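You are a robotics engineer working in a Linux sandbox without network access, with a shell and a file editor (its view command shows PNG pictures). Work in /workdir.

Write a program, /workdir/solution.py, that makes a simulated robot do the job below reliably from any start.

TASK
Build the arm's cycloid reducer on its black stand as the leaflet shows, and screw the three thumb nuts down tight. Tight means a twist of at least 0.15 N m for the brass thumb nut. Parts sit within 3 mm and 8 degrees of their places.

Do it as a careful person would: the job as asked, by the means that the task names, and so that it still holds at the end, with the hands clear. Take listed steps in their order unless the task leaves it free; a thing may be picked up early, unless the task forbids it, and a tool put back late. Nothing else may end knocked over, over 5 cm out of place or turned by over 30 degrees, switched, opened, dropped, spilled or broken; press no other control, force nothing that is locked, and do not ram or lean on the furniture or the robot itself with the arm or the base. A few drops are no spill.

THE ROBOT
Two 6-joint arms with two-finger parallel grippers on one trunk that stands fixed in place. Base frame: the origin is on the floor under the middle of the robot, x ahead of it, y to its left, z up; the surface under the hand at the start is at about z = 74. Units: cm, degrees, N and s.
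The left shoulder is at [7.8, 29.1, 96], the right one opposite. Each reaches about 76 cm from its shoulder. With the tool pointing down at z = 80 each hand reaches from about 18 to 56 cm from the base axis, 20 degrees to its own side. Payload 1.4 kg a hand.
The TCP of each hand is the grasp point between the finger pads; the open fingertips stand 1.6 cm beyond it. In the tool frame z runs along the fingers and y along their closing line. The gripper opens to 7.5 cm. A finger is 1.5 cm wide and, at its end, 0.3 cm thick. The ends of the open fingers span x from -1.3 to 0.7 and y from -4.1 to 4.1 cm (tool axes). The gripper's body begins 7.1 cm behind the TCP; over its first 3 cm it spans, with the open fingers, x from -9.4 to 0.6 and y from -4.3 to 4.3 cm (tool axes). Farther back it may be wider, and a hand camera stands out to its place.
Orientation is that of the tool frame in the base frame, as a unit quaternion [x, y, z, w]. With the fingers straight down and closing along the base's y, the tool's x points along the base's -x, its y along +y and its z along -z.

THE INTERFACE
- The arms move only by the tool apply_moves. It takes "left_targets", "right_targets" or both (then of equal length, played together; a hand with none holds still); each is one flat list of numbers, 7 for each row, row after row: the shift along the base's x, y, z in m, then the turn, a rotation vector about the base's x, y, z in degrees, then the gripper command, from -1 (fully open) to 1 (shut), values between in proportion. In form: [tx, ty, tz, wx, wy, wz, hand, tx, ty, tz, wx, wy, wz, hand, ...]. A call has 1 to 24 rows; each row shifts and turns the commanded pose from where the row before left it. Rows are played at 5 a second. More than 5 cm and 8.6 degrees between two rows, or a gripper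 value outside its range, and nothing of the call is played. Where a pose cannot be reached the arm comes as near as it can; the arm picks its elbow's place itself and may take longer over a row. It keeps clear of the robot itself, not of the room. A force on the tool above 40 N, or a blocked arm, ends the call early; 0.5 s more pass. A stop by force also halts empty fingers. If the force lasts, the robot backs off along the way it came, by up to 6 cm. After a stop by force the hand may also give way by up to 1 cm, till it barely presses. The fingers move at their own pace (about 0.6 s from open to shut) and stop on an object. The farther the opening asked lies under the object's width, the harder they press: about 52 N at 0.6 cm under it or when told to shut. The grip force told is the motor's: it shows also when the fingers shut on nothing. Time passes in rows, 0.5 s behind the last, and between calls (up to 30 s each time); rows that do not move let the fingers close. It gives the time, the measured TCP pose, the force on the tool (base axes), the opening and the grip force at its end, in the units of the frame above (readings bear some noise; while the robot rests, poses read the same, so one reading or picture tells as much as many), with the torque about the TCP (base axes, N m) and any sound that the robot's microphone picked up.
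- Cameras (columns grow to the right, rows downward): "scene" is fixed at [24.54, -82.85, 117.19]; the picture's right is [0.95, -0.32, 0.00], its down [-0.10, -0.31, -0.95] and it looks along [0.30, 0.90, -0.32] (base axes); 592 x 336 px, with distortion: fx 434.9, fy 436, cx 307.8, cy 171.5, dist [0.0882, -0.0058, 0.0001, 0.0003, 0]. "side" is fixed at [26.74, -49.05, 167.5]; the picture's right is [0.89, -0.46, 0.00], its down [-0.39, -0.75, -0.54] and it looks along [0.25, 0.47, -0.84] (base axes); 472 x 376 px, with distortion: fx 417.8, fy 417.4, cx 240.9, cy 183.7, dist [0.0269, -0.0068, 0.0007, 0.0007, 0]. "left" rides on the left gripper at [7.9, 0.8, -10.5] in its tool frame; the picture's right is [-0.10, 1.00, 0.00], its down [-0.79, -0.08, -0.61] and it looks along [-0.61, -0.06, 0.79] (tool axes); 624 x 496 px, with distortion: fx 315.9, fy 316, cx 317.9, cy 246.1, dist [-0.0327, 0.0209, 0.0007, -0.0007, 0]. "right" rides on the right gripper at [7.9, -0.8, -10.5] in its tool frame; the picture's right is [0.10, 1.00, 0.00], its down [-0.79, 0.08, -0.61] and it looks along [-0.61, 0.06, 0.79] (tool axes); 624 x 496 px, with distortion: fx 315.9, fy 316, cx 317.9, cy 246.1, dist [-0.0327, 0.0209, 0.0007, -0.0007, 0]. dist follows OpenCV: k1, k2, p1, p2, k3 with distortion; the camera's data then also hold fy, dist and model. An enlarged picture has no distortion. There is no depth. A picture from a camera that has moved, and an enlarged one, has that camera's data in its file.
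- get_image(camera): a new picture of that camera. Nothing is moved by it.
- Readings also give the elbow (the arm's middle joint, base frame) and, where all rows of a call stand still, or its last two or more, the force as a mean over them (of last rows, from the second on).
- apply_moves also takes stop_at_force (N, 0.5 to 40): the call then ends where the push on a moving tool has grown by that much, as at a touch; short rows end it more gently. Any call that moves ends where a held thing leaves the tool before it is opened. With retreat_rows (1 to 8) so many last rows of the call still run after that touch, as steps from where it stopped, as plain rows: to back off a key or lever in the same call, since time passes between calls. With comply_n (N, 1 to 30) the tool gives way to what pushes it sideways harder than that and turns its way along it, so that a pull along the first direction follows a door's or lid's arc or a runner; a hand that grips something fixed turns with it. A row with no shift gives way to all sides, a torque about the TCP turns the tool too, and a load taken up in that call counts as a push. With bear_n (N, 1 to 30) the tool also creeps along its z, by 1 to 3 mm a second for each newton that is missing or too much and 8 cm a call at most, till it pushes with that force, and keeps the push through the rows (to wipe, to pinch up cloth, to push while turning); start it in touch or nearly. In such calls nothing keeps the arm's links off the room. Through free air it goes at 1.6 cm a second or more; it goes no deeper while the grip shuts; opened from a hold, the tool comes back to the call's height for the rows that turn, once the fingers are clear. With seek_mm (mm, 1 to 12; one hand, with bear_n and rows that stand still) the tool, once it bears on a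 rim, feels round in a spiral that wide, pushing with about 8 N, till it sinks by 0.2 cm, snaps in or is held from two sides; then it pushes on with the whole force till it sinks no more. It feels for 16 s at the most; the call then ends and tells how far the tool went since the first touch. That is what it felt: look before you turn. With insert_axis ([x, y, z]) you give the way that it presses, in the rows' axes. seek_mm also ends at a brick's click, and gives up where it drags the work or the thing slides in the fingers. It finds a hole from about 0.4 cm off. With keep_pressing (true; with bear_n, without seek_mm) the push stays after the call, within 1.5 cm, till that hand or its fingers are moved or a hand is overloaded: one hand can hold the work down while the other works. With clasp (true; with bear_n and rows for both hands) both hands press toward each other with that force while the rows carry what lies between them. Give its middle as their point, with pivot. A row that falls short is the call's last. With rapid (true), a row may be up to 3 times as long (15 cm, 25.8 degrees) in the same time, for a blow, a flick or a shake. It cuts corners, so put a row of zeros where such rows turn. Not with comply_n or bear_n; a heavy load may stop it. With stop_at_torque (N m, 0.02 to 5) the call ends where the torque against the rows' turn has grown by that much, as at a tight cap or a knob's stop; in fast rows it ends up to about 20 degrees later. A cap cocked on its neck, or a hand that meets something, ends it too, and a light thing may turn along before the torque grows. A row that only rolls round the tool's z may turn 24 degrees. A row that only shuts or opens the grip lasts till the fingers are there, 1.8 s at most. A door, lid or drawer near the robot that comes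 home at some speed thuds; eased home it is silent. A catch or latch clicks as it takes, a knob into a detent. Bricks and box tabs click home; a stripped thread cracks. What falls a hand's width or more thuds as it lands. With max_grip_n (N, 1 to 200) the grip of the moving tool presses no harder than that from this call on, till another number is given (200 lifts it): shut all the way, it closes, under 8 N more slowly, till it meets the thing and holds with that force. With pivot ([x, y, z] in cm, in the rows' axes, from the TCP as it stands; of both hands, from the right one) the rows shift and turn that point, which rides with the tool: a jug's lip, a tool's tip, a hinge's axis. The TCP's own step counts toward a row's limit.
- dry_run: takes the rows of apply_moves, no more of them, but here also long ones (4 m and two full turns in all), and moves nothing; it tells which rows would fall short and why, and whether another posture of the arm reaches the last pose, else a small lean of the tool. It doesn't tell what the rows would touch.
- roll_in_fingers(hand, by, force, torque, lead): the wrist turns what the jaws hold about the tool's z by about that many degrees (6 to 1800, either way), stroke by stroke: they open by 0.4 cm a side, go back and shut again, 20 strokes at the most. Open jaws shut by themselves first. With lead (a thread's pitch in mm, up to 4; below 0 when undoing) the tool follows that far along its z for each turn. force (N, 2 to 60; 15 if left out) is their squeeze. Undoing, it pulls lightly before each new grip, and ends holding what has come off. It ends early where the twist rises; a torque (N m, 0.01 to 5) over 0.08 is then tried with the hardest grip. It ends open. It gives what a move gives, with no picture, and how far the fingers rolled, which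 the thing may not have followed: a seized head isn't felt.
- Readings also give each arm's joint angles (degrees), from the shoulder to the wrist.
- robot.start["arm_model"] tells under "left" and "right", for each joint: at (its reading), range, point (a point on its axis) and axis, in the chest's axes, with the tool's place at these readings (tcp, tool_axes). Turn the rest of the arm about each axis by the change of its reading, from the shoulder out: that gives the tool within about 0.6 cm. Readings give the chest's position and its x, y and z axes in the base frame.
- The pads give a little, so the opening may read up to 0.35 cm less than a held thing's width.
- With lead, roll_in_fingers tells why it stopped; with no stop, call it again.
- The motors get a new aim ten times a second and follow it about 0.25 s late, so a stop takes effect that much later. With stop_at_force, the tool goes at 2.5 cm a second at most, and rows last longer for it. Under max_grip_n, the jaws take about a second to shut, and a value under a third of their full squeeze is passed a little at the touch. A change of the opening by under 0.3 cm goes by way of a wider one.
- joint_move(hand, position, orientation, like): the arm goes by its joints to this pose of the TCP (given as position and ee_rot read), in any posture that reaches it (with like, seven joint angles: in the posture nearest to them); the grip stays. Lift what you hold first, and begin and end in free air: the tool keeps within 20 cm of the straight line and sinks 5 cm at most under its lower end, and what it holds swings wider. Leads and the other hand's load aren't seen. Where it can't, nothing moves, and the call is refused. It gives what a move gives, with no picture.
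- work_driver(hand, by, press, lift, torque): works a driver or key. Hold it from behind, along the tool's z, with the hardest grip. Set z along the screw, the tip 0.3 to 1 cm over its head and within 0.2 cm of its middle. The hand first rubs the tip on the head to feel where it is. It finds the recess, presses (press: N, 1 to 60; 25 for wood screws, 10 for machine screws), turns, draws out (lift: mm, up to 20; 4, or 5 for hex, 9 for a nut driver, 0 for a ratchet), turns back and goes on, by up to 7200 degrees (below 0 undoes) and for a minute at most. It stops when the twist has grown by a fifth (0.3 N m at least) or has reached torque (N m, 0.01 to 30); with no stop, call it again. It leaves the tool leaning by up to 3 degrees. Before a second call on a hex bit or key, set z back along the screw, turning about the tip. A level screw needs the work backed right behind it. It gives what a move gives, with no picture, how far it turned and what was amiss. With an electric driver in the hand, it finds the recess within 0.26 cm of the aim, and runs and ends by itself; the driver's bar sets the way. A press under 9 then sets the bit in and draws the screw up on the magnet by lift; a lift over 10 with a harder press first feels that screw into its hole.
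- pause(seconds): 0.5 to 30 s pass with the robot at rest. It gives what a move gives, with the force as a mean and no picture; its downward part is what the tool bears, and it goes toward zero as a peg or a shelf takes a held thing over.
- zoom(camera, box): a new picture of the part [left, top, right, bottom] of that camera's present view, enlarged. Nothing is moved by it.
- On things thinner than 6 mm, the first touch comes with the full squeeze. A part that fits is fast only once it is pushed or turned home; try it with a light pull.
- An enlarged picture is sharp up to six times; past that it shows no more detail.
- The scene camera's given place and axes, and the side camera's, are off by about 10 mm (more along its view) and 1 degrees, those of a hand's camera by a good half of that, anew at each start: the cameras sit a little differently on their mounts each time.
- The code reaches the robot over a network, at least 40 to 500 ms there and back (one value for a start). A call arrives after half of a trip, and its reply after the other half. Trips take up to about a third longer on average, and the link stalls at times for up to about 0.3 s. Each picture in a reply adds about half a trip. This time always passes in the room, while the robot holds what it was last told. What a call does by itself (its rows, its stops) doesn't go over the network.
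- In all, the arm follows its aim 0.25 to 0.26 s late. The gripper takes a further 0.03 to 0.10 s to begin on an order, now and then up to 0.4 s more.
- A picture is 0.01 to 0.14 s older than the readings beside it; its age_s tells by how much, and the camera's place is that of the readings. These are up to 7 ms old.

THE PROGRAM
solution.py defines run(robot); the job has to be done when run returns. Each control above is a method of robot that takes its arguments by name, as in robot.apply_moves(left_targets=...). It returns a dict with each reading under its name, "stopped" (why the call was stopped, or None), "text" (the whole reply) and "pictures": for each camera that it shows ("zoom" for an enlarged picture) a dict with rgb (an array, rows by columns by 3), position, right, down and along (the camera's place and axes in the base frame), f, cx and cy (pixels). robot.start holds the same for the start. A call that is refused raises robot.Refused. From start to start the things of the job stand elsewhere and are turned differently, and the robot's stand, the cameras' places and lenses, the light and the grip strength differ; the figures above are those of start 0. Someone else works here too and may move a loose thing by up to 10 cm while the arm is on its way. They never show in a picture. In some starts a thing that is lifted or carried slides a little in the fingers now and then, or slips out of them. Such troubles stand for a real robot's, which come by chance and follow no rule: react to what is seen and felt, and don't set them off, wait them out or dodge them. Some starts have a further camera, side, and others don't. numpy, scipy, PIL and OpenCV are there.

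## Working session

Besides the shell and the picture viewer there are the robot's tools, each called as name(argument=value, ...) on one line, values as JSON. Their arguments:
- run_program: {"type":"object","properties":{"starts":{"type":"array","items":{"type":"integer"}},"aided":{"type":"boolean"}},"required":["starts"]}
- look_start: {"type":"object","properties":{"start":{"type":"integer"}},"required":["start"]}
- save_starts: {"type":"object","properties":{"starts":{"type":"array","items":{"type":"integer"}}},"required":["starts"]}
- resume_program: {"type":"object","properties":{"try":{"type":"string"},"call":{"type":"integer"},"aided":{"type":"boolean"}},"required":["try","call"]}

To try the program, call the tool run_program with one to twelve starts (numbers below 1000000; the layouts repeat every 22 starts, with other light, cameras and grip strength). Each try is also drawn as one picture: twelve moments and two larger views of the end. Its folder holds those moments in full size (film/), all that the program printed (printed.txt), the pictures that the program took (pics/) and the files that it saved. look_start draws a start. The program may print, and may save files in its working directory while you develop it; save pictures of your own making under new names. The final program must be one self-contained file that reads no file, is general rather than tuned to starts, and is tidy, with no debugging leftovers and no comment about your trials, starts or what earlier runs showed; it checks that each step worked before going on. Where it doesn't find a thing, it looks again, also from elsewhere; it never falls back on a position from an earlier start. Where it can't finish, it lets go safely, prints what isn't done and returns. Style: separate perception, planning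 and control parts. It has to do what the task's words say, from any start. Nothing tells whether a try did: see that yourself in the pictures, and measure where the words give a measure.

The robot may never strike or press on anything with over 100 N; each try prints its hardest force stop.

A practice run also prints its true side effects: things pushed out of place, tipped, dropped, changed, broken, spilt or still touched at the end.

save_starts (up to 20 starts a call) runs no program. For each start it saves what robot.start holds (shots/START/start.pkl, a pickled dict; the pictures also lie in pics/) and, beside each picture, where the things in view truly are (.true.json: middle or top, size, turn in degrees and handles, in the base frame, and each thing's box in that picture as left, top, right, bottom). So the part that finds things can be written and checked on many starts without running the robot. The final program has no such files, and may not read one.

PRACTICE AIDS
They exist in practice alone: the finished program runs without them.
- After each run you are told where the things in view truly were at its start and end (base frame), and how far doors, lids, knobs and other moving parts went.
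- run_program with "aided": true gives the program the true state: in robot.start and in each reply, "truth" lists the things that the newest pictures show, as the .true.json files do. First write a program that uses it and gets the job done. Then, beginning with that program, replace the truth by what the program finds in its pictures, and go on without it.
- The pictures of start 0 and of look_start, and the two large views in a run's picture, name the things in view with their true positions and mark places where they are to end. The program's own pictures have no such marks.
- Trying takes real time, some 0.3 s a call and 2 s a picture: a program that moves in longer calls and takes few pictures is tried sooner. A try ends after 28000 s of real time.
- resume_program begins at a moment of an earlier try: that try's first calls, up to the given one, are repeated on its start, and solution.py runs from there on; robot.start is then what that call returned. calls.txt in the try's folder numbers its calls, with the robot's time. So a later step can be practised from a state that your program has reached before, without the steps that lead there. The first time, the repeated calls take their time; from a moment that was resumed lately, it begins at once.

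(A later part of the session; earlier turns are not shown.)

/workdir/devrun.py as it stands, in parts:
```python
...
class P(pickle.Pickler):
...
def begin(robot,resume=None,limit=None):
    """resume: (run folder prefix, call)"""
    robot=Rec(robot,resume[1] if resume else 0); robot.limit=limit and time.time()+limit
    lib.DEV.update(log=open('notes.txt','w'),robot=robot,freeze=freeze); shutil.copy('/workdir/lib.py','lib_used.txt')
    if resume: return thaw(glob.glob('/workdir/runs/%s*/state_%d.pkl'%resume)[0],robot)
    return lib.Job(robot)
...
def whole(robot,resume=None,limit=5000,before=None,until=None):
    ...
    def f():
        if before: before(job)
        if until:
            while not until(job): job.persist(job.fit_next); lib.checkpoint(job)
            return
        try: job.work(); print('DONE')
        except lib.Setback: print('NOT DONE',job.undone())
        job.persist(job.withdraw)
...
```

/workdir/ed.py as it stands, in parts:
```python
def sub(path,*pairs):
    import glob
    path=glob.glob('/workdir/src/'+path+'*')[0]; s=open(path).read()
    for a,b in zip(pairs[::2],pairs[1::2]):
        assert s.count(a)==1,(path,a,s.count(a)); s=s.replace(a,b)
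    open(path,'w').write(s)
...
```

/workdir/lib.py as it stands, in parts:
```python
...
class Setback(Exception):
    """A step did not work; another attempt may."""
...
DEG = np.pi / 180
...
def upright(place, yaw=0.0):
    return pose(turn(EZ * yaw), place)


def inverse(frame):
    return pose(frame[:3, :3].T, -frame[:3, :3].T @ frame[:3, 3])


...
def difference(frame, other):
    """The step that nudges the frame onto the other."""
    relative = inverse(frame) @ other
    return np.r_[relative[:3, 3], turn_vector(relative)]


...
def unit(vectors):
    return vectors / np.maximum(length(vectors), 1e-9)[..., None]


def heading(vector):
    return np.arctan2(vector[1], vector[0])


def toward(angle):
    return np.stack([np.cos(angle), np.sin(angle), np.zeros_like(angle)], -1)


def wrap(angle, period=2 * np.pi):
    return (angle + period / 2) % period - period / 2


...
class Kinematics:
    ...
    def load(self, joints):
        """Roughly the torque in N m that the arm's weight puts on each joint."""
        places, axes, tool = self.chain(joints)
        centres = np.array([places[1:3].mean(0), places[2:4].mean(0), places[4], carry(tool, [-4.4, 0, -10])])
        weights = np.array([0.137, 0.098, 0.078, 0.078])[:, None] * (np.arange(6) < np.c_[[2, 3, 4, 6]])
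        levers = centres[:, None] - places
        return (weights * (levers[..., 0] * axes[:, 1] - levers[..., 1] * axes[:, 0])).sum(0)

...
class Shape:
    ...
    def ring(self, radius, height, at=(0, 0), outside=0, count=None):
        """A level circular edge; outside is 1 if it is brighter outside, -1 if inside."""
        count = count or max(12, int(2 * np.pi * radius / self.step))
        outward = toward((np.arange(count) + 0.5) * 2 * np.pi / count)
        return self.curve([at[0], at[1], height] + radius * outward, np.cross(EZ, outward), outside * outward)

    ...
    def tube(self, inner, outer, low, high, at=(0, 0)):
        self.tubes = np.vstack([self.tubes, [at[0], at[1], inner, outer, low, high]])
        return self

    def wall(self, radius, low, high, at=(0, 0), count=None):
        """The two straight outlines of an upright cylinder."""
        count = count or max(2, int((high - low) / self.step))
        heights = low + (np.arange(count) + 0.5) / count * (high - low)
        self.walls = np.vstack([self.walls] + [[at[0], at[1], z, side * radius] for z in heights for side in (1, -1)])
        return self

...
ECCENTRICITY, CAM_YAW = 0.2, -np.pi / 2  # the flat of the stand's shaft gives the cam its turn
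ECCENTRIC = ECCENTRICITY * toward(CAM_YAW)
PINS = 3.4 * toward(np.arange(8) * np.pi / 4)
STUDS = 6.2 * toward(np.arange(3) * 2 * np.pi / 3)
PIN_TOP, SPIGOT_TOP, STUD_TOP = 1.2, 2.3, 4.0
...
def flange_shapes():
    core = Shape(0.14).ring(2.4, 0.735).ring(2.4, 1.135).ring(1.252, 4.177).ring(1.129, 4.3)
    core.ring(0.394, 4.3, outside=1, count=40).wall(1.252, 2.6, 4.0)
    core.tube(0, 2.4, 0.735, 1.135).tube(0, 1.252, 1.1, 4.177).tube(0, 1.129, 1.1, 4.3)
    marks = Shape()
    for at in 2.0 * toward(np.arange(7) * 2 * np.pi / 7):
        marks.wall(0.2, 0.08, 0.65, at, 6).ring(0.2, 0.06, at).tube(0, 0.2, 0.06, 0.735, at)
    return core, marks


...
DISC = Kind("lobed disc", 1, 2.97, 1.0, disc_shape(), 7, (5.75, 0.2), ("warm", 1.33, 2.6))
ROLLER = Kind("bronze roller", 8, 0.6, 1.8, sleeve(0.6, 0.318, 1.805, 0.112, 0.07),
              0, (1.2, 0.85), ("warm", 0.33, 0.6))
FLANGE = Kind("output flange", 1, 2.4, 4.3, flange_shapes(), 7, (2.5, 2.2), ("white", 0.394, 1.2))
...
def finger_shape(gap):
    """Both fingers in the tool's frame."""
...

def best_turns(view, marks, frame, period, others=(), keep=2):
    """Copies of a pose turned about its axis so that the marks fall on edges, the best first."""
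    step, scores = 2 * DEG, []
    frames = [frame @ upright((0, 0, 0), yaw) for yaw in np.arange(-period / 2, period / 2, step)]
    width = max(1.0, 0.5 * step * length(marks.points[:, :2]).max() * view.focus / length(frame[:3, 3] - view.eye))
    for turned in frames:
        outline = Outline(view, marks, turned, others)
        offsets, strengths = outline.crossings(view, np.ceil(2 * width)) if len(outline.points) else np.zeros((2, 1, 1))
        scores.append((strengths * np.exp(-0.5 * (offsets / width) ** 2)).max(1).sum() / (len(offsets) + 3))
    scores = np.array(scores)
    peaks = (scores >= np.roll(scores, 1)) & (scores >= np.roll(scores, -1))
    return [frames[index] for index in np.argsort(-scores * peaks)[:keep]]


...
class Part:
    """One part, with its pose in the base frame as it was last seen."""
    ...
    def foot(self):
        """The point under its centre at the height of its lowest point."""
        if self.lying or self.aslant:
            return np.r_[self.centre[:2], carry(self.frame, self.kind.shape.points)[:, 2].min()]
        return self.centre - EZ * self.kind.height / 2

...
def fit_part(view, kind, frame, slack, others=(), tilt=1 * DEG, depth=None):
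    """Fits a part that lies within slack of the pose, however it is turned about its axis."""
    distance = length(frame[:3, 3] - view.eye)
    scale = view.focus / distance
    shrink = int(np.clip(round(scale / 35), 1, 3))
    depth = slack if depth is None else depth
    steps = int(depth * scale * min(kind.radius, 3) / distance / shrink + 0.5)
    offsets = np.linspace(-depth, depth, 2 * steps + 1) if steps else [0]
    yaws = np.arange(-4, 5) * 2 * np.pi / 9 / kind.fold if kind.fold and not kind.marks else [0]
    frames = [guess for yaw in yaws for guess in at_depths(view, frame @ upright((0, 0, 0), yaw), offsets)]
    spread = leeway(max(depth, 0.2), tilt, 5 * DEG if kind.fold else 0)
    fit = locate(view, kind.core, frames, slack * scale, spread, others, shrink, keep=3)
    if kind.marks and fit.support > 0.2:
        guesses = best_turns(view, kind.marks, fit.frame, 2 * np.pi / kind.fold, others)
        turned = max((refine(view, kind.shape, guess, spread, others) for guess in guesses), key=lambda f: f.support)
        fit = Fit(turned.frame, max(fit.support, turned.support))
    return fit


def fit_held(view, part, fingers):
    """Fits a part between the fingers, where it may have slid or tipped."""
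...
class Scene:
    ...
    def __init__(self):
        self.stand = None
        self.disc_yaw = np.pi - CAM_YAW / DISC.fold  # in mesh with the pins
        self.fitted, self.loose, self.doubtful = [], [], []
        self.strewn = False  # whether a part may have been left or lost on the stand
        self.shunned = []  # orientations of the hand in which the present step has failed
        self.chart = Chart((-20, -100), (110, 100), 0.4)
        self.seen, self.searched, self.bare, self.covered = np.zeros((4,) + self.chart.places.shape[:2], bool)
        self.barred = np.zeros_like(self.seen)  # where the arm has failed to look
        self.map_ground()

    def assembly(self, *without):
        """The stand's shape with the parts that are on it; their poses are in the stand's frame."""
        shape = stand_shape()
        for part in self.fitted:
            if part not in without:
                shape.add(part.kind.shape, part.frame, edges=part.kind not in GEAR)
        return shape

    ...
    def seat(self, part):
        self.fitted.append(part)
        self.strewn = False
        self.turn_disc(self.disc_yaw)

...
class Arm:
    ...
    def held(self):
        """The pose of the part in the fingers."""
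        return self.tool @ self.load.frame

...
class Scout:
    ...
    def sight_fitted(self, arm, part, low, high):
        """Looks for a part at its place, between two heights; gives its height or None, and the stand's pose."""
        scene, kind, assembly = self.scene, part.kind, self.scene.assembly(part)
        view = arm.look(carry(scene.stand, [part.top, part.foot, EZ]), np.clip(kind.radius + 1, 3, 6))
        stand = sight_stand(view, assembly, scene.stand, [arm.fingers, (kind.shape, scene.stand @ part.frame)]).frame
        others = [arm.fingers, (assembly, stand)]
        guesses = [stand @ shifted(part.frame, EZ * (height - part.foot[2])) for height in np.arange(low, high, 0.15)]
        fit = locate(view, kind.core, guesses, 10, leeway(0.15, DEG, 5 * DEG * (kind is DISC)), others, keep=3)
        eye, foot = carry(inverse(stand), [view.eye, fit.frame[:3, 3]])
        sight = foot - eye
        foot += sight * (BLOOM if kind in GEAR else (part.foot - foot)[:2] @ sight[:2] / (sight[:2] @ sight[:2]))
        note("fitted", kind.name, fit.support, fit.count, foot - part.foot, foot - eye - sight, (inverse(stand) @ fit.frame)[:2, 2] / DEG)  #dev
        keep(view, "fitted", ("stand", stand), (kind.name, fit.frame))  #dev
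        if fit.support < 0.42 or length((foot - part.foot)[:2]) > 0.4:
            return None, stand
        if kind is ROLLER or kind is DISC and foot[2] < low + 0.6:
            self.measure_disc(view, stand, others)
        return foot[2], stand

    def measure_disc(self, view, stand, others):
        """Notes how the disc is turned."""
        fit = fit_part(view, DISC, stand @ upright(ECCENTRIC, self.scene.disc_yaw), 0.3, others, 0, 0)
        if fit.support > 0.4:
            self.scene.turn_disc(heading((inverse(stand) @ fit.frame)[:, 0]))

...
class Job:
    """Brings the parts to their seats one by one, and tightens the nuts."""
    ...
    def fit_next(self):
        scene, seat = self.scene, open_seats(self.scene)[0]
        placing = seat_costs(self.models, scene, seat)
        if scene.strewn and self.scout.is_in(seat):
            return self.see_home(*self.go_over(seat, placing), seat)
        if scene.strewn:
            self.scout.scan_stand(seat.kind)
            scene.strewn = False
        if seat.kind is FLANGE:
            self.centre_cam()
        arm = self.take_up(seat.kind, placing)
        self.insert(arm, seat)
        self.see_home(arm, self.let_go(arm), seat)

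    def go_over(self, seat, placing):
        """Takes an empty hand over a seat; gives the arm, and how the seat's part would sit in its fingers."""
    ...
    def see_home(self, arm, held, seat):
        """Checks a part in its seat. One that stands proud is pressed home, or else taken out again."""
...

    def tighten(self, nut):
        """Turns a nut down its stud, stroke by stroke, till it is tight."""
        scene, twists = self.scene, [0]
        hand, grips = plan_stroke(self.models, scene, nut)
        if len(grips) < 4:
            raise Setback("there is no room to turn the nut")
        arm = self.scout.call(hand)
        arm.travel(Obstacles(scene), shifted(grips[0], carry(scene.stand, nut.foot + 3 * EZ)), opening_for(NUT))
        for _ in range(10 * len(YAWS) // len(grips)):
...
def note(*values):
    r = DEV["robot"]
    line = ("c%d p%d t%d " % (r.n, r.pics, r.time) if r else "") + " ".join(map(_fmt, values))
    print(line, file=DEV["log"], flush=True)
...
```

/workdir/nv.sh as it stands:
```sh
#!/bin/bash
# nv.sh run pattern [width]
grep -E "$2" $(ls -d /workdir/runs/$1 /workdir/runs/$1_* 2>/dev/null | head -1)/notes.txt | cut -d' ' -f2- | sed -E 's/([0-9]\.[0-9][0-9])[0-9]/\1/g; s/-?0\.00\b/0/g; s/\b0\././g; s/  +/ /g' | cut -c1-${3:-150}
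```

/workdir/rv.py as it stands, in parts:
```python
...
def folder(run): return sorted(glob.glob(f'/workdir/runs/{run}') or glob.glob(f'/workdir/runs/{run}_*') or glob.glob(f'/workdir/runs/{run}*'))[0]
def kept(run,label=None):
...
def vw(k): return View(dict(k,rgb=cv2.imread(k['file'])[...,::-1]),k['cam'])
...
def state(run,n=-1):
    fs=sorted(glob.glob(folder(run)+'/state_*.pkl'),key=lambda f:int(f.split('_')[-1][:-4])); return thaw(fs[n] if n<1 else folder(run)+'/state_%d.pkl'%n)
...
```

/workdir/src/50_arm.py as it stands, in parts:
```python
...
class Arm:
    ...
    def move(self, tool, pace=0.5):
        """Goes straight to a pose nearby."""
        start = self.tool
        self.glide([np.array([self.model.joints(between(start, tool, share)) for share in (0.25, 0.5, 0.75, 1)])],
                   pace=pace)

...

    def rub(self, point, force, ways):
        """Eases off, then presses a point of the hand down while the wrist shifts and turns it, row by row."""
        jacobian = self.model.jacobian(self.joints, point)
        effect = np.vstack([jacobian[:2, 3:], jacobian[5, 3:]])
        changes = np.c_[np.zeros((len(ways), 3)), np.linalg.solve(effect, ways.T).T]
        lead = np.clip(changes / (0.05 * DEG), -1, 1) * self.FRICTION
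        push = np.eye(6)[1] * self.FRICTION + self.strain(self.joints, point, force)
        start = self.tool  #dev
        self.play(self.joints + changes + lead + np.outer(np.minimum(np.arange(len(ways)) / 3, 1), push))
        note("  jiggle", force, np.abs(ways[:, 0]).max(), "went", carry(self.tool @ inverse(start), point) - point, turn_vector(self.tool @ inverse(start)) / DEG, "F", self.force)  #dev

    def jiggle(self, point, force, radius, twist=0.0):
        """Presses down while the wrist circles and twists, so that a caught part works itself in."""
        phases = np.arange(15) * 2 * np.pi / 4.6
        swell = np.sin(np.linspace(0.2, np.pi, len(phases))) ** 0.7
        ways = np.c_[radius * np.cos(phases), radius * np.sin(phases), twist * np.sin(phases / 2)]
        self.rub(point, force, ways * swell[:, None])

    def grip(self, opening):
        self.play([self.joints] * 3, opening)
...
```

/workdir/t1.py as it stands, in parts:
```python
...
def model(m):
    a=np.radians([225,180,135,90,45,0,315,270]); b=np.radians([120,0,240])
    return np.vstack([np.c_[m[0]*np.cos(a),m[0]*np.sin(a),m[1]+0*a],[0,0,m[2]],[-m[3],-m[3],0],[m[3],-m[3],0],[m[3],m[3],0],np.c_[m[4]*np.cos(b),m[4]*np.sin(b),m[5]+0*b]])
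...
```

```bash
cd /workdir; cat ed.py; cat > /tmp/e.py <<'E'
import sys; sys.path.insert(0,'/workdir')
from ed import *
sub('25',"""        marks.wall(0.2, 0.08, 0.65, at, 6).ring(0.2, 0.06, at).tube(0, 0.2, 0.06, 0.735, at)
""","""        marks.wall(0.2, 0.18, 0.7, at, 7).wall(0.15, 0.04, 0.14, at, 1).ring(0.1, 0, at, count=8)
        marks.tube(0, 0.2, 0.18, 0.735, at).tube(0, 0.1, 0, 0.2, at)
""",
"""ECCENTRIC = ECCENTRICITY * toward(CAM_YAW)
""","""ECCENTRIC = ECCENTRICITY * toward(CAM_YAW)
DISC_YAW = np.pi - CAM_YAW / 7  # the turn at which the disc is in mesh with the pins
""")
sub('30',"def best_turns(view, marks, frame, period, others=(), keep=2):","def best_turns(view, marks, frame, period, others, keep):")
sub('36',"guesses = best_turns(view, kind.marks, fit.frame, 2 * np.pi / kind.fold, others)",
"guesses = best_turns(view, kind.marks, fit.frame, 2 * np.pi / kind.fold, others, 1 if kind is FLANGE else 2)",
"        self.disc_yaw = np.pi - CAM_YAW / DISC.fold  # in mesh with the pins\n","        self.disc_yaw = DISC_YAW\n")
sub('55',"""        if kind is ROLLER or kind is DISC and foot[2] < low + 0.6:
            self.measure_disc(view, stand, others)
""","""        if kind in (ROLLER, FLANGE):
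            self.measure_disc(view, stand, [arm.fingers, (kind.core, fit.frame)])
        elif kind is DISC and foot[2] < low + 0.6:
            self.measure_disc(view, stand, [arm.fingers])
""",
"""        fit = fit_part(view, DISC, stand @ upright(ECCENTRIC, self.scene.disc_yaw), 0.3, others, 0, 0)
""","""        rest = self.scene.assembly(*(part for part in self.scene.fitted if part.kind is DISC))
        fit = fit_part(view, DISC, stand @ upright(ECCENTRIC, self.scene.disc_yaw), 0.3, others + [(rest, stand)], 0, 0)
        note("  disc", wrap(heading((inverse(stand) @ fit.frame)[:, 0]) - DISC_YAW) / DEG, fit.support)  #dev
""")
sub('60',"""        self.insert(arm, seat)
        self.see_home(""","""        self.insert(arm, seat)
        if seat.kind is FLANGE:
            self.centre_disc(arm, seat)
        self.see_home(""",
"""    def tighten(self, nut):""",'''    def centre_disc(self, arm, seat):
        """Turns the held flange in its seat till the disc is near the middle of its play between the rollers."""
        for _ in range(4):
            self.scout.sight_fitted(arm, Part(FLANGE, seat.frame), seat.height, seat.entry)
            yaw = wrap(self.scene.disc_yaw - DISC_YAW, 2 * np.pi / DISC.fold)
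            if abs(yaw) < 3 * DEG:
                return
            arm.move(arm.held @ upright((0, 0, 0), -yaw) @ inverse(arm.load.frame), pace=0.2)
        raise Setback("the disc does not turn")

    def tighten(self, nut):''')
sub('50','''    def rub(self, point, force, ways):
        """Eases off, then presses a point of the hand down while the wrist shifts and turns it, row by row."""
        jacobian''','''    def jiggle(self, point, force, radius, twist=0.0):
        """Presses a point of the hand down while the wrist circles and twists it, so that a caught part works in."""
        phases = np.arange(15) * 2 * np.pi / 4.6
        swell = np.sin(np.linspace(0.2, np.pi, len(phases)))[:, None] ** 0.7
        ways = swell * np.c_[radius * np.cos(phases), radius * np.sin(phases), twist * np.sin(phases / 2)]
        jacobian''',
'''    def jiggle(self, point, force, radius, twist=0.0):
        """Presses down while the wrist circles and twists, so that a caught part works itself in."""
        phases = np.arange(15) * 2 * np.pi / 4.6
        swell = np.sin(np.linspace(0.2, np.pi, len(phases))) ** 0.7
        ways = np.c_[radius * np.cos(phases), radius * np.sin(phases), twist * np.sin(phases / 2)]
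        self.rub(point, force, ways * swell[:, None])

''','')
E
python /tmp/e.py; ./build.sh; grep -n "def jiggle" -A16 src/50_arm.py; sed -n 1,29p src/40_plan.py
cat > solution.py <<'E'
import sys; sys.path.insert(0,'/workdir')
from devrun import *
def before(job):
    insert=lib.Job.insert
    def wrong(self,arm,seat):
        if seat.kind is lib.FLANGE: arm.load.frame=arm.load.frame@lib.upright((0,0,0),9*lib.DEG)
        return insert(self,arm,seat)
    lib.Job.insert=wrong
def run(robot): whole(robot,resume=('035_start68',358),limit=2000,before=before,until=lambda job:len(job.scene.fitted)==12)
E
```

```text
def sub(path,*pairs):
    import glob
    path=glob.glob('/workdir/src/'+path+'*')[0]; s=open(path).read()
    for a,b in zip(pairs[::2],pairs[1::2]):
        assert s.count(a)==1,(path,a,s.count(a)); s=s.replace(a,b)
    open(path,'w').write(s)
def block(path,start,new):
    """replaces the def/class that begins with start"""
    import glob,re
    path=glob.glob('/workdir/src/'+path+'*')[0]; L=open(path).read().split('\n')
    ix=[i for i,l in enumerate(L) if l.lstrip().startswith(start)]; assert len(ix)==1,(start,ix)
    i=ix[0]; ind=len(L[i])-len(L[i].lstrip()); j=i+1
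    while j<len(L) and (not L[j].strip() or len(L[j])-len(L[j].lstrip())>ind): j+=1
    if new.strip():
        while not L[j-1].strip(): j-=1
        L[i:j]=new.strip('\n').split('\n')
    else: del L[i:j]
    open(path,'w').write('\n'.join(L))
194:    def jiggle(self, point, force, radius, twist=0.0):
195-        """Presses a point of the hand down while the wrist circles and twists it, so that a caught part works in."""
196-        phases = np.arange(15) * 2 * np.pi / 4.6
197-        swell = np.sin(np.linspace(0.2, np.pi, len(phases)))[:, None] ** 0.7
198-        ways = swell * np.c_[radius * np.cos(phases), radius * np.sin(phases), twist * np.sin(phases / 2)]
199-        jacobian = self.model.jacobian(self.joints, point)
200-        effect = np.vstack([jacobian[:2, 3:], jacobian[5, 3:]])
201-        changes = np.c_[np.zeros((len(ways), 3)), np.linalg.solve(effect, ways.T).T]
202-        lead = np.clip(changes / (0.05 * DEG), -1, 1) * self.FRICTION
203-        push = np.eye(6)[1] * self.FRICTION + self.strain(self.joints, point, force)
204-        start = self.tool  #dev
205-        self.play(self.joints + changes + lead + np.outer(np.minimum(np.arange(len(ways)) / 3, 1), push))
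206-        note("  jiggle", force, np.abs(ways[:, 0]).max(), "went", carry(self.tool @ inverse(start), point) - point, turn_vector(self.tool @ inverse(start)) / DEG, "F", self.force)  #dev
207-
208-    def grip(self, opening):
209-        self.play([self.joints] * 3, opening)
210-
# ======================================================================================
# Planning
# ======================================================================================

TILTS = np.arange(-32, 69, 2) * DEG
FLATNESS = ((TILTS - 48 * DEG) / (10 * DEG)).clip(0, 1)
YAWS = np.arange(42) * 2 * np.pi / 42 - np.pi / 2
HAND_AXES = np.array([[hand_axes(yaw, tilt) for yaw in YAWS] for tilt in TILTS])
ROLLED_AXES = {side: np.array([hand_axes(0, tilt * DEG, side * roll * DEG)
                               for tilt in range(20, 79, 2) for roll in range(0, 103, 6)]) for side in (1, -1)}
PROD_GAP = 3.65  # the opening at which the fingertips fit two holes across the disc


class Seat:
    """A place on the stand for a part of one kind; heights are those of the part's underside.

    entry: the height at which the part meets what it has to slip over. release: the height at which
    the fingers let go. slack: how far off its place it may be as it enters.
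    """

    def __init__(self, kind, place, yaw, entry, slack, release=None):
        self.kind, self.frame, self.entry, self.slack = kind, upright(place, yaw), entry, slack
        self.height = self.frame[2, 3]
        self.release = self.height if release is None else release

    def at(self, height):
        return shifted(self.frame, EZ * (height - self.height))
```

resume_program(try="035_start68", call=358)

```text
start 68: the program ran to its end; ended at 912 s after 108 calls; force stops 0; side effects: none; picture: runs/042_start68/film.png
truly, at the start (base frame, cm): eccentric cam middle [22.0, 38.9, 74.5], turned -89.0 degrees; small red bearing middle [65.4, 27.0, 74.5], turned 134.0 degrees; lobed disc middle [30.8, 25.0, 74.5], turned 28.0 degrees; bronze roller middle [52.9, -14.1, 74.9], turned 98.0 degrees; bronze roller middle [51.8, -18.2, 74.9], turned -74.0 degrees; bronze roller middle [34.7, 4.0, 74.9], turned -93.0 degrees; bronze roller middle [62.3, -22.7, 74.9], turned 115.0 degrees; bronze roller middle [30.6, 15.0, 74.9], turned -136.0 degrees; bronze roller middle [57.8, 0.6, 74.9], turned 105.0 degrees; bronze roller middle [58.9, 21.6, 74.9], turned 142.0 degrees; bronze roller middle [52.6, -10.9, 74.9], turned 124.0 degrees; output flange middle [50.8, 27.3, 76.1], turned -86.0 degrees; large black bearing middle [47.6, 36.4, 74.5], turned 132.0 degrees; reducer cover middle [68.4, 38.9, 75.0], turned 112.0 degrees; white spacer middle [34.1, 18.6, 74.9], turned -9.0 degrees; white spacer middle [37.1, 14.2, 74.9], turned 17.0 degrees
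truly, at the end (base frame, cm): lobed disc middle [48.4, 10.9, 80.7], turned -37.0 degrees; bronze roller middle [48.5, 7.6, 81.1], turned 116.0 degrees; bronze roller middle [50.9, 13.4, 81.1], turned -7.0 degrees; bronze roller middle [50.9, 8.6, 81.1], turned -76.0 degrees; bronze roller middle [48.5, 14.5, 81.1], turned 157.0 degrees; bronze roller middle [46.1, 8.6, 81.1], turned -131.0 degrees; bronze roller middle [51.9, 11.0, 81.1], turned 116.0 degrees; bronze roller middle [45.1, 11.0, 81.1], turned 144.0 degrees; bronze roller middle [46.1, 13.5, 81.1], turned 149.0 degrees; output flange middle [48.5, 11.0, 82.6], turned -36.0 degrees; large black bearing middle [47.6, 36.4, 74.5], turned 132.0 degrees; reducer cover middle [68.4, 38.9, 75.0], turned 112.0 degrees; white spacer middle [34.1, 18.6, 74.9], turned -9.0 degrees; white spacer middle [37.1, 14.2, 74.9], turned 17.0 degrees; white spacer middle [50.8, -5.9, 74.9], turned -14.0 degrees; brass thumb nut middle [34.1, 9.4, 74.7], turned 77.0 degrees
Setback: the output flange does not go on
```

```bash
cd /workdir; ./nv.sh 042_start68 'cam|pushed|load|lowered|sunk|fitted| disc |SETB|jiggle' 170
```

```text
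p2 t719 cam -11.00 .55 (-.06 -.10 .12)
p3 t740 pushed (.14 -.17 -.01) (1.5 4.1 4.2)
p6 t754 cam -3.10 .58 (-.01 .02 -.02)
p8 t766 load output flange .59 0 (.01 .01 .05) (-.09 -.02 -.59)
p11 t781 jiggle 1.50 .12 went (.04 .13 -.02) (.08 .25 .66) F (-6.3 2.1 2.2)
p11 t785 jiggle 1.50 .27 went (.06 0 .04) (-.06 .15 .51) F (-4.4 1.4 1.2)
p11 t789 jiggle 1.50 .39 went (.05 .10 -.02) (.17 .14 .49) F (-5.8 2.3 .6)
p12 t789 sunk .09 (-.03 .27) F (-5.8 2.3 .6)
p14 t799 jiggle 1.50 .12 went (-.05 .05 0) (.23 .30 .46) F (-1.6 .3 2.9)
p14 t803 jiggle 1.50 .27 went (.10 .11 .02) (.24 .12 .37) F (-3.7 .7 .7)
p14 t807 jiggle 1.50 .39 went (.07 .04 -.01) (.06 .18 .59) F (-.9 -.1 1.8)
p15 t807 sunk .08 (.01 .30) F (-.9 -.1 1.8)
p17 t818 jiggle 1.50 .12 went (.02 .15 .01) (.14 .24 .47) F (1.4 -.3 2.1)
p17 t822 jiggle 1.50 .27 went (.02 .04 -.01) (.13 .15 .69) F (-5.6 2.1 .7)
p17 t826 jiggle 1.50 .39 went (.05 -.05 .01) (-.01 -.01 .47) F (0 -.2 1.7)
p18 t826 sunk .09 (-.02 .16) F (0 -.2 1.7)
p21 t838 jiggle 1.50 .12 went (-.03 .12 -.01) (.34 .30 .74) F (-.8 1 2.9)
p21 t842 jiggle 1.50 .27 went (.04 .15 0) (.14 .21 .47) F (.9 -.7 2.4)
p21 t846 jiggle 1.50 .39 went (.08 .06 -.03) (.10 .18 .23) F (-6.2 1.9 1.2)
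p22 t846 sunk .09 (-.03 .26) F (-6.2 1.9 1.2)
p22 t848 SETBACK the output flange does not go on
p24 t866 cam -3.26 .56 (-.02 0 .02)
p26 t881 load output flange .56 0 (-.04 0 .04) (-.24 -.07 -.41)
p28 t887 load output flange .71 0 (.16 .03 .10) (2.82 -.27 6.37)
p35 t906 sunk .83 (.08 .04) F (-5.8 3.8 -.1)
p35 t908 lowered -.05 0
p36 t908 fitted output flange .70 0 (0 .01 .05) (-.04 -.01 .03) (-.27 -.10)
p36 t908 disc 1.88 .82
p37 t911 fitted output flange .71 0 (0 0 .03) (-.03 0 .03) (-.17 .25)
p37 t911 disc 1.84 .80
```

```bash
cd /workdir; cat > t90.py <<'E'
from rv import *
from multiprocessing import Pool
def one(run):
    out=run; job=state(run)
    for k in kept(run,'seat'):
        if k['items'][1][0]!=FLANGE.name: continue
        it=dict(k['items']); v=vw(k); tool=k['cam']@inverse(job.arms['left'].model.mount)
        fit=fit_held(v,Part(FLANGE,it[FLANGE.name]),(finger_shape(2.5),tool))
        out+=' %.0f'%(difference(it[FLANGE.name],fit.frame)[5]/DEG)
    return out
if __name__=='__main__':
    print('\n'.join(Pool(6).map(one,sys.argv[1:])))
E
time python t90.py $(ls runs | grep -E '^(035|040)') 031_start26
cat > solution.py <<'E'
import sys; sys.path.insert(0,'/workdir')
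from devrun import *
def before(job):
    centre=lib.Job.centre_disc
    def wrong(self,arm,seat):
        for angle in (-12,12):
            lib.note('TRY',angle)
            arm.move(arm.held@lib.upright((0,0,0),angle*lib.DEG)@lib.inverse(arm.load.frame),pace=.2)
            centre(self,arm,seat)
    lib.Job.centre_disc=wrong
def run(robot): whole(robot,resume=('035_start68',358),limit=2000,before=before,until=lambda job:len(job.scene.fitted)==12)
E
```

```text
035_start102 -1 0 -0 -0 -0 -0 -0
035_start116 -0 0 0 -0 0
035_start138 0 -0 -0 -0 0 -0
035_start48 -0 -0 0 -0 -0 -0 -0
035_start52 0 -0 1 -0 0
035_start56 -0 -0 0 0 -0 -0 -0 0
035_start60 -0 -0 -0 -0 -0 0
035_start63 0 0 0 0 0 -0
035_start67 -0 -0 0 0 0 -31
035_start68 0 -0 0 -0 -0
035_start75 0 -0 -0 -0 -0
035_start85 0 0 -0 0 0
040_start69 0 0 -0 -8
040_start70 -0 0 -0 -0 0 -0 -0
040_start71 0 0 26 -0 0 0
040_start74 -0 -0 -1 -0 -0 0 -0 0 -0 0 -0
040_start76 -0 0 0 0 -0
040_start77 -0 -0 -0 -0 0 0 0 -15
040_start78 14 14 14 14 14 14 14 14
040_start79 -0 0 -0 -0 0 -0 0
040_start81 -0 0 -0 1 -0 -4
040_start82 -0 -0 -0 0 0 -0
040_start83 -11 -10 -10 -10 -11 -10 -10 -10
040_start84 -1 0 -0 -0 -0 -0
031_start26 11 11 10 11 11 -0 -0 -0 0 -0 -0
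real	0m22.170s
user	0m41.528s
sys	0m0.902s
```

resume_program(try="035_start68", call=358)

```text
start 68: the program ran to its end; ended at 884 s after 90 calls; force stops 0; side effects: none; picture: runs/043_start68/film.png
truly, at the start (base frame, cm): eccentric cam middle [22.0, 38.9, 74.5], turned -89.0 degrees; small red bearing middle [65.4, 27.0, 74.5], turned 134.0 degrees; lobed disc middle [30.8, 25.0, 74.5], turned 28.0 degrees; bronze roller middle [52.9, -14.1, 74.9], turned 98.0 degrees; bronze roller middle [51.8, -18.2, 74.9], turned -74.0 degrees; bronze roller middle [34.7, 4.0, 74.9], turned -93.0 degrees; bronze roller middle [62.3, -22.7, 74.9], turned 115.0 degrees; bronze roller middle [30.6, 15.0, 74.9], turned -136.0 degrees; bronze roller middle [57.8, 0.6, 74.9], turned 105.0 degrees; bronze roller middle [58.9, 21.6, 74.9], turned 142.0 degrees; bronze roller middle [52.6, -10.9, 74.9], turned 124.0 degrees; output flange middle [50.8, 27.3, 76.1], turned -86.0 degrees; large black bearing middle [47.6, 36.4, 74.5], turned 132.0 degrees; reducer cover middle [68.4, 38.9, 75.0], turned 112.0 degrees; white spacer middle [34.1, 18.6, 74.9], turned -9.0 degrees; white spacer middle [37.1, 14.2, 74.9], turned 17.0 degrees
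truly, at the end (base frame, cm): lobed disc middle [48.4, 11.0, 80.7], turned -36.0 degrees; bronze roller middle [48.5, 7.6, 81.1], turned 116.0 degrees; bronze roller middle [50.9, 13.4, 81.1], turned -10.0 degrees; bronze roller middle [50.9, 8.6, 81.1], turned -76.0 degrees; bronze roller middle [48.5, 14.4, 81.1], turned 149.0 degrees; bronze roller middle [46.1, 8.6, 81.1], turned -130.0 degrees; bronze roller middle [51.9, 11.0, 81.1], turned 110.0 degrees; bronze roller middle [45.1, 11.0, 81.1], turned 150.0 degrees; bronze roller middle [46.1, 13.4, 81.1], turned 156.0 degrees; output flange middle [48.5, 11.0, 82.6], turned -90.0 degrees; large black bearing middle [47.6, 36.4, 74.5], turned 132.0 degrees; reducer cover middle [68.4, 38.9, 75.0], turned 112.0 degrees; white spacer middle [34.1, 18.6, 74.9], turned -9.0 degrees; white spacer middle [37.1, 14.2, 74.9], turned 17.0 degrees; white spacer middle [50.8, -5.9, 74.9], turned -14.0 degrees; brass thumb nut middle [34.1, 9.4, 74.7], turned 77.0 degrees
```

```bash
cd /workdir; ./nv.sh 043_start68 'cam|pushed|load|lowered|sunk|fitted| disc |SETB|jiggle|TRY' 170;  sed -n '/TRY -12/,$p' runs/043_start68/notes.txt | grep glide | cut -c1-170
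```

```text
p2 t719 cam -10.84 .56 (-.06 -.09 .12)
p3 t740 pushed (.12 -.15 -.03) (-1.4 .6 4.9)
p6 t754 cam -4.24 .55 (-.01 .02 -.04)
p8 t767 load output flange .60 0 (.03 .02 .05) (-.06 -.01 -.38)
p12 t784 jiggle 1.50 .12 went (0 .04 0) (.11 .25 .87) F (.1 .1 1.6)
p12 t788 jiggle 1.50 .27 went (-.03 .05 0) (.07 .23 .35) F (1.8 -1.3 2.7)
p12 t792 jiggle 1.50 .39 went (.10 .12 -.01) (.15 0 .59) F (-3 .4 2.3)
p13 t792 sunk .08 (-.14 .27) F (-3 .4 2.3)
p16 t806 jiggle 1.50 .12 went (0 .04 .01) (.07 .20 .54) F (.2 -.4 2.3)
p16 t810 jiggle 1.50 .27 went (.13 .03 0) (.10 .02 .54) F (-1.6 1 2)
p16 t813 jiggle 1.50 .39 went (.18 .04 -.03) (.07 .07 .83) F (.2 -.2 3.3)
p17 t813 sunk .10 (.16 .31) F (.2 -.2 3.3)
p20 t826 jiggle 1.50 .12 went (.05 .08 0) (.20 .14 .45) F (-1.8 .5 2.3)
p20 t830 jiggle 1.50 .27 went (.07 .1 0) (.27 .18 .55) F (-5.7 3 1.3)
p20 t834 jiggle 1.50 .39 went (.12 .15 .02) (.15 .08 .45) F (-.4 -.7 2.6)
p21 t834 sunk .09 (.01 .31) F (-.4 -.7 2.6)
p25 t849 jiggle 1.50 .12 went (0 .02 0) (.05 .35 .70) F (-.1 .1 2.7)
p25 t853 jiggle 1.50 .27 went (.24 0 -.14) (.01 -.09 .64) F (1 -.7 1.5)
p25 t857 jiggle 1.50 .39 went (.02 -.07 -.68) (.1 .45 .35) F (-3.4 1.3 -.1)
p26 t857 sunk .92 (.12 0) F (-3.4 1.3 -.1)
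p26 t859 lowered -.07 0
p26 t859 TRY -12
p27 t862 fitted output flange .72 0 (-.01 -.03 .21) (-.08 .05 .07) (-.21 .70)
p27 t862 disc -5.27 .75
p28 t865 fitted output flange .72 0 (0 0 .17) (-.07 .03 .06) (-.15 .93)
p28 t865 disc -5.55 .82
p29 t868 fitted output flange .74 0 (0 -.01 .33) (-.05 .02 .04) (0 .87)
p29 t868 disc -2.25 .81
p29 t868 TRY 12
p30 t872 fitted output flange .75 0 (0 -.04 .34) (-.07 .01 .05) (.23 .54)
p30 t872 disc 7.94 .79
p31 t876 fitted output flange .77 0 (0 -.01 .43) (-.04 .01 .03) (.24 .31)
p31 t876 disc 7.99 .76
p32 t879 fitted output flange .71 0 (0 -.01 .55) (-.04 .02 .03) (.41 .7)
p32 t879 disc 2.84 .71
p33 t883 fitted output flange .70 0 (0 0 .08) (-.10 .03 .11) (-.10 -.11)
p33 t883 disc 2.98 .86
c434 p26 t862   glide left 12 miss (0.004 -0.021 0.376 -0.294 0.09 -0.021) (0.075 -0.064 0.146) F (0.4 -0.7 -0.8)
c436 p27 t865   glide left 7 miss (0.053 0.124 -0.175 0.117 0.359 -0.176) (-0.085 -0.109 0.021) F (4.4 -1.3 -1.4)
c438 p28 t868   glide left 7 miss (-0.062 -0.06 0.522 -0.654 0.149 -0.162) (0.03 0.008 0.145) F (-4.7 1.3 -0.6)
c440 p29 t872   glide left 12 miss (0.028 -0.361 0.756 -0.81 0.095 -0.312) (0.011 -0.037 0.012) F (-4.2 2.3 0)
c442 p30 t876   glide left 9 miss (-0.168 0.112 0.118 -0.252 -0.216 0.244) (0.069 0.17 0.122) F (-0.3 0 -2.7)
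c444 p31 t879   glide left 9 miss (-0.179 0.221 -0.146 0.046 0.263 0.118) (0.006 0.066 0.104) F (3.3 -2.8 -1.9)
c447 p32 t883   glide left 4 miss (-0.018 -0.198 1.126 -1.256 -0.091 -0.119) (0.076 0.02 0.3) F (-1 1.9 -2)
```

```bash
cd /workdir; sed -n '/load output/,/TRY -12/p' runs/043_start68/notes.txt | grep -E 'line|sank|sunk|sight|jiggle' | cut -c1-170 | head -50; echo; sed -n '/load output/,/fitted output/p' runs/035_start68/notes.txt | grep -E 'line|sank|sunk|sight|jiggle' | cut -c1-170;  for r in $(ls runs | grep -E '^(031|035|040)'); do echo $r $(sed -n '/line output/,/fitted output/p' runs/$r/notes.txt | grep -E ' sunk| sank' | cut -d' ' -f4-7 | tr '\n' ';' | cut -c1-200); done
```

```text
c386 p9 t771   sight 0.576 0 (-0.1 -0.123 0.123 0.002 0.001 0) held 0.735 (-0.009 0.026 -0.094) (-0.12 -0.126 -0.067)
c386 p9 t771 line output flange gap 1.351 miss (0.66 -0.361) twist (-0.269 -0.744 0.052)
c388 p10 t773   sight 0.577 0 (-0.074 -0.108 0.1 0.003 0.002 0.002) held 0.734 (-0.008 0.028 -0.107) (-0.21 -0.243 0.006)
c388 p10 t773 line output flange gap 0.338 miss (0.275 -0.055) twist (-0.411 -0.85 -0.045)
c390 p11 t776   sight 0.569 0 (-0.028 -0.015 0.143 0.002 0.001 0.003) held 0.726 (-0.009 0.028 -0.098) (-0.178 -0.098 -0.093)
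c390 p11 t776 line output flange gap 0.323 miss (0.163 -0.072) twist (-0.577 -0.718 -0.01)
c392 p12 t778   sight 0.565 0 (-0 -0.001 0.126 0.003 0.001 0.005) held 0.726 (-0.011 0.026 -0.096) (-0.162 -0.205 -0.076)
c392 p12 t778 line output flange gap 0.364 miss (0.11 -0.023) twist (-0.439 -0.611 0.07)
c393 p12 t781 sank (-0.306 0.029 -0.139)
c394 p12 t784   jiggle 1.500 0.128 went (0.007 0.043 0.008) (0.11 0.259 0.87) F (0.1 0.1 1.6)
c394 p12 t784 sank (-0.299 0.072 -0.131)
c395 p12 t788   jiggle 1.500 0.276 went (-0.033 0.057 -0.007) (0.078 0.236 0.352) F (1.8 -1.3 2.7)
c395 p12 t788 sank (-0.333 0.129 -0.138)
c396 p12 t792   jiggle 1.500 0.395 went (0.106 0.125 -0.013) (0.151 0.009 0.598) F (-3 0.4 2.3)
c397 p13 t792   sight 0.569 0 (-0.079 -0.036 0.078 0.004 0.003 0.001) held 0.692 (-0.016 0.027 -0.1) (-0.18 -0.139 -0.193)
c397 p13 t792 sunk 0.088 (-0.144 0.277) F (-3 0.4 2.3)
c399 p14 t794   sight 0.575 0 (0.026 0.093 0.136 0.002 0.001 0.005) held 0.743 (-0.019 0.027 -0.096) (-0.159 -0.147 -0.227)
c399 p14 t794 line output flange gap 0.480 miss (0.344 -0.124) twist (0.101 -0.764 0.439)
c401 p15 t797   sight 0.569 0 (0.043 0.068 0.09 0.002 0.001 0.005) held 0.722 (-0.018 0.027 -0.094) (-0.182 -0.193 -0.214)
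c401 p15 t797 line output flange gap 0.597 miss (0.104 -0.112) twist (0.209 -0.265 0.132)
c403 p16 t800   sight 0.567 0 (0.014 0.017 0.116 0.002 0.001 0.005) held 0.748 (-0.022 0.027 -0.093) (-0.131 -0.252 -0.225)
c403 p16 t800 line output flange gap 0.663 miss (-0.04 -0.008) twist (0.518 0.03 0.01)
c404 p16 t802 sank (-0.252 0.148 -0.138)
c405 p16 t806   jiggle 1.500 0.128 went (0.004 0.046 0.011) (0.078 0.201 0.544) F (0.2 -0.4 2.3)
c405 p16 t806 sank (-0.248 0.194 -0.127)
c406 p16 t810   jiggle 1.500 0.276 went (0.132 0.039 0.006) (0.107 0.029 0.541) F (-1.6 1 2)
c406 p16 t810 sank (-0.117 0.236 -0.121)
c407 p16 t813   jiggle 1.500 0.395 went (0.181 0.04 -0.032) (0.079 0.073 0.832) F (0.2 -0.2 3.3)
c408 p17 t813   sight 0.569 0 (-0.079 -0.03 0.057 0.003 0.003 0.001) held 0.727 (-0.024 0.027 -0.096) (-0.195 -0.05 -0.358)
c408 p17 t813 sunk 0.106 (0.162 0.316) F (0.2 -0.2 3.3)
c410 p18 t816   sight 0.568 0 (-0.099 -0.139 0.121 0.002 0.001 -0) held 0.722 (-0.026 0.028 -0.097) (-0.171 -0.204 -0.309)
c410 p18 t816 line output flange gap 0.520 miss (0.394 -0.323) twist (-0.205 -0.524 0.091)
c412 p19 t818   sight 0.566 0 (-0.061 -0.131 0.101 0.003 0.001 0.001) held 0.720 (-0.025 0.027 -0.097) (-0.139 -0.017 -0.41)
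c412 p19 t818 line output flange gap 0.363 miss (0.164 -0.164) twist (-0.395 -0.179 0.095)
c414 p20 t820   sight 0.568 0 (-0.038 -0.088 0.119 0.003 0.001 0.002) held 0.729 (-0.025 0.028 -0.092) (-0.196 -0.15 -0.348)
c414 p20 t820 line output flange gap 0.523 miss (0.006 0.045) twist (0.112 0.134 0.098)
c415 p20 t823 sank (-0.261 0.073 -0.153)
c416 p20 t826   jiggle 1.500 0.128 went (0.05 0.088 0.004) (0.204 0.146 0.451) F (-1.8 0.5 2.3)
c416 p20 t826 sank (-0.212 0.163 -0.149)
c417 p20 t830   jiggle 1.500 0.276 went (0.072 0.1 -0.004) (0.273 0.186 0.553) F (-5.7 3 1.3)
c417 p20 t830 sank (-0.142 0.264 -0.153)
c418 p20 t834   jiggle 1.500 0.395 went (0.129 0.153 0.026) (0.153 0.081 0.45) F (-0.4 -0.7 2.6)
c419 p21 t834   sight 0.575 0 (-0.049 0.004 0.057 0.004 0.003 0.002) held 0.709 (-0.029 0.03 -0.095) (-0.224 -0.264 -0.335)
c419 p21 t834 sunk 0.096 (0.015 0.314) F (-0.4 -0.7 2.6)
c421 p22 t836   sight 0.563 0 (0.027 0.04 0.122 0.001 0.001 0.004) held 0.730 (-0.03 0.028 -0.096) (-0.164 -0.098 -0.431)
c421 p22 t836 line output flange gap 0.615 miss (0.445 -0.194) twist (-0.085 -0.779 0.271)
c423 p23 t839   sight 0.566 0 (-0.074 -0.115 0.085 0.003 0.002 0.001) held 0.716 (-0.029 0.029 -0.097) (-0.206 -0.062 -0.443)
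c423 p23 t839 line output flange gap 0.409 miss (0.266 -0.313) twist (-0.435 -0.487 -0.242)
c425 p24 t841   sight 0.564 0 (-0.078 -0.154 0.115 0.002 0.002 0) held 0.746 (-0.03 0.028 -0.095) (-0.173 -0.137 -0.423)
c425 p24 t841 line output flange gap 0.385 miss (0.134 0.051) twist (-0.08 -0.509 0.139)

c370 p133 t734   sight 0.560 0 (0.072 -0.049 -0.008 -0.001 -0.001 0.003) held 0.739 (-0.011 0.023 -0.099) (-0.094 -0.696 0.146)
c370 p133 t734 line output flange gap 1.388 miss (0.698 -0.377) twist (-0.262 -0.641 0.244)
c372 p134 t736   sight 0.536 0 (0.063 -0.116 0 -0.001 -0 0.002) held 0.718 (-0.009 0.025 -0.105) (-0.13 -0.368 0.052)
c372 p134 t736 line output flange gap 0.192 miss (0.195 -0.261) twist (-0.627 -0.759 -0.1)
c374 p135 t739   sight 0.539 0 (0.087 -0.099 0.028 -0.002 -0.001 0.002) held 0.715 (-0.011 0.025 -0.105) (-0.143 -0.341 0.003)
c374 p135 t739 line output flange gap 0.200 miss (0.229 -0.12) twist (-0.283 -0.861 0.065)
c376 p136 t741   sight 0.548 0 (0.062 -0.15 -0.002 -0.003 -0.001 0.001) held 0.713 (-0.011 0.024 -0.101) (-0.14 0.039 -0.158)
c376 p136 t741 line output flange gap 0.277 miss (0.078 -0.047) twist (-0.113 -0.507 -0.054)
c377 p136 t743 sank (-0.21 0.096 -0.015)
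c378 p136 t747   jiggle 1.500 0.130 went (0.183 -0.023 -0.225) F (-1.3 0.4 1.3)
c378 p136 t747 sank (-0.036 0.08 -0.242)
c379 p136 t751   jiggle 1.500 0.280 went (0.089 0.069 -0.586) F (1.6 -0.6 0.5)
c380 p137 t751   sight 0.520 0 (0.081 -0 -0.011 -0.002 0.001 0.002) held 0.736 (-0.01 0.027 -0.104) (-0.204 -0.328 -0.008)
c380 p137 t751 sunk 0.810 (0.012 0.015) F (1.6 -0.6 0.5)
031_start26 sank (-0.035 0.032 -0.228);sunk 0.608 (0.078 -0.046);sank (-0.003 -0.001 -0.27);sunk 0.907 (0.079 -0.009);
031_start38 sank (-0.011 0.046 -0.214);sunk 0.640 (0.086 0.004);
031_start41 sunk 0.464 (0.065 -0.021);
031_start46 sank (-0.025 0.08 -0.272);sunk 1.267 (0.075 0.03);
031_start47 sunk 0.310 (0.066 -0.007);
031_start55 sunk 0.260 (0.075 -0.02);
031_start57 sank (-0.001 0.061 -0.262);sunk 1.230 (0.042 0.051);
031_start61 sunk 0.461 (0.008 -0.041);
031_start73 sunk 0.670 (0.046 -0.025);
031_start80 sunk 0.234 (0.082 0.076);sank (-0.163 -0.084 -0.151);sunk 0.825 (0.08 0.046);
031_start86 sunk 0.457 (0.067 -0.002);
031_start94 sank (0.034 -0.008 -0.278);sunk 0.767 (-0.011 0.03);
035_start102 sank (-0.104 0.03 -0.27);sunk 1.062 (0.044 0.041);
035_start116 sunk 0.526 (-0 0.033);
035_start138 sunk 0.416 (-0.023 0.062);
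035_start48 sank (0.127 0.095 -0.255);sunk 0.974 (0.043 -0.016);
035_start52 sunk 0.537 (0.037 0.04);
035_start56 sank (-0.121 0.056 -0.114);sunk 0.600 (0.044 -0.026);
035_start60 sunk 0.546 (0.043 -0.073);
035_start63 sank (-0.01 -0.036 -0.264);sunk 0.787 (0.038 -0.032);
035_start67 sank (-0.007 -0.033 -0.204);sunk 1.020 (0.093 -0.012);
035_start68 sank (-0.21 0.096 -0.015);sank (-0.036 0.08 -0.242);sunk 0.810 (0.012 0.015);
035_start75 sunk 0.542 (0.071 0.026);
035_start85 sank (-0.001 -0.036 -0.226);sunk 0.728 (0.087 -0.025);
040_start69 sank (0.064 -0.035 -0.293);sunk 0.978 (0.072 -0.066);
040_start70 sank (-0.111 0.04 -0.157);sunk 0.477 (0.106 -0.104);
040_start71 sunk 0.283 (0.029 0.091);
040_start74 sunk 0.238 (0.024 0.001);sunk 0.716 (0.021 -0.004);
040_start76 sunk 0.683 (0.086 -0.055);
040_start77 sank (-0.104 0.101 -0.127);sunk 1.027 (0.082 -0.097);
040_start78 sank (-0.041 -0.079 -0.281);sunk 0.562 (0.036 0.019);
040_start79 sank (-0.119 -0.082 -0.136);sunk 0.834 (0.093 0.103);
040_start81 sank (0.002 0.03 -0.29);sunk 0.948 (0.08 -0.002);
040_start82 sunk 0.732 (0.018 -0.018);
040_start83 sank (-0.022 0.078 -0.248);sunk 0.682 (0.13 -0.029);
040_start84 sank (-0.16 0.104 -0.125);sunk 0.638 (0.128 -0.081);
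```

```bash
cd /workdir; cat > t91.py <<'E'
from rv import *
import re, collections
res=collections.defaultdict(list); fails=collections.Counter()
for run in sys.argv[1:]:
    ks={k['n']:k for k in kept(run,'seat')}
    for l in open(folder(run)+'/notes.txt'):
        m=re.match(r'c\d+ p(\d+) t\d+ sunk (\S+) \((\S+) (\S+)\)',l)
        if m and int(m[1]) in ks:
            k=ks[int(m[1])]; st=k['items'][0][1]; name,f=k['items'][1]
            if float(m[2])<.25: fails[name]+=1; continue
            u=unit((st[:3,:3].T@(f[:3,3]-k['cam'][:3,3]))[:2]); o=np.array([float(m[3]),float(m[4])])
            res[name].append([o@u,np.cross(np.r_[u,0],np.r_[o,0])[2],*o])
for n,r in res.items(): print('%-22s'%n,len(r),'fails',fails[n],np.median(r,0).round(3),np.std(r,0).round(3))
E
python t91.py $(ls runs | grep -E '^(031|035|040)')
```

```text
eccentric cam          37 fails 0 [-0.116  0.022 -0.13   0.069] [0.056 0.087 0.038 0.056]
small red bearing      36 fails 0 [-0.018  0.005 -0.021  0.003] [0.012 0.024 0.018 0.016]
lobed disc             36 fails 0 [-0.022  0.009 -0.022  0.012] [0.021 0.035 0.016 0.036]
bronze roller          314 fails 2 [0.008 0.002 0.008 0.003] [0.05  0.029 0.025 0.053]
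output flange          37 fails 2 [ 0.066  0.01   0.066 -0.009] [0.036 0.015 0.035 0.047]
large black bearing    36 fails 1 [ 0.017 -0.001  0.015 -0.009] [0.031 0.016 0.029 0.023]
white spacer           108 fails 0 [-0.    -0.    -0.003 -0.004] [0.031 0.024 0.029 0.027]
cover                  34 fails 0 [ 0.049  0.     0.046 -0.004] [0.04  0.021 0.037 0.032]
brass thumb nut        102 fails 1 [0.092 0.002 0.08  0.021] [0.045 0.025 0.039 0.058]
```

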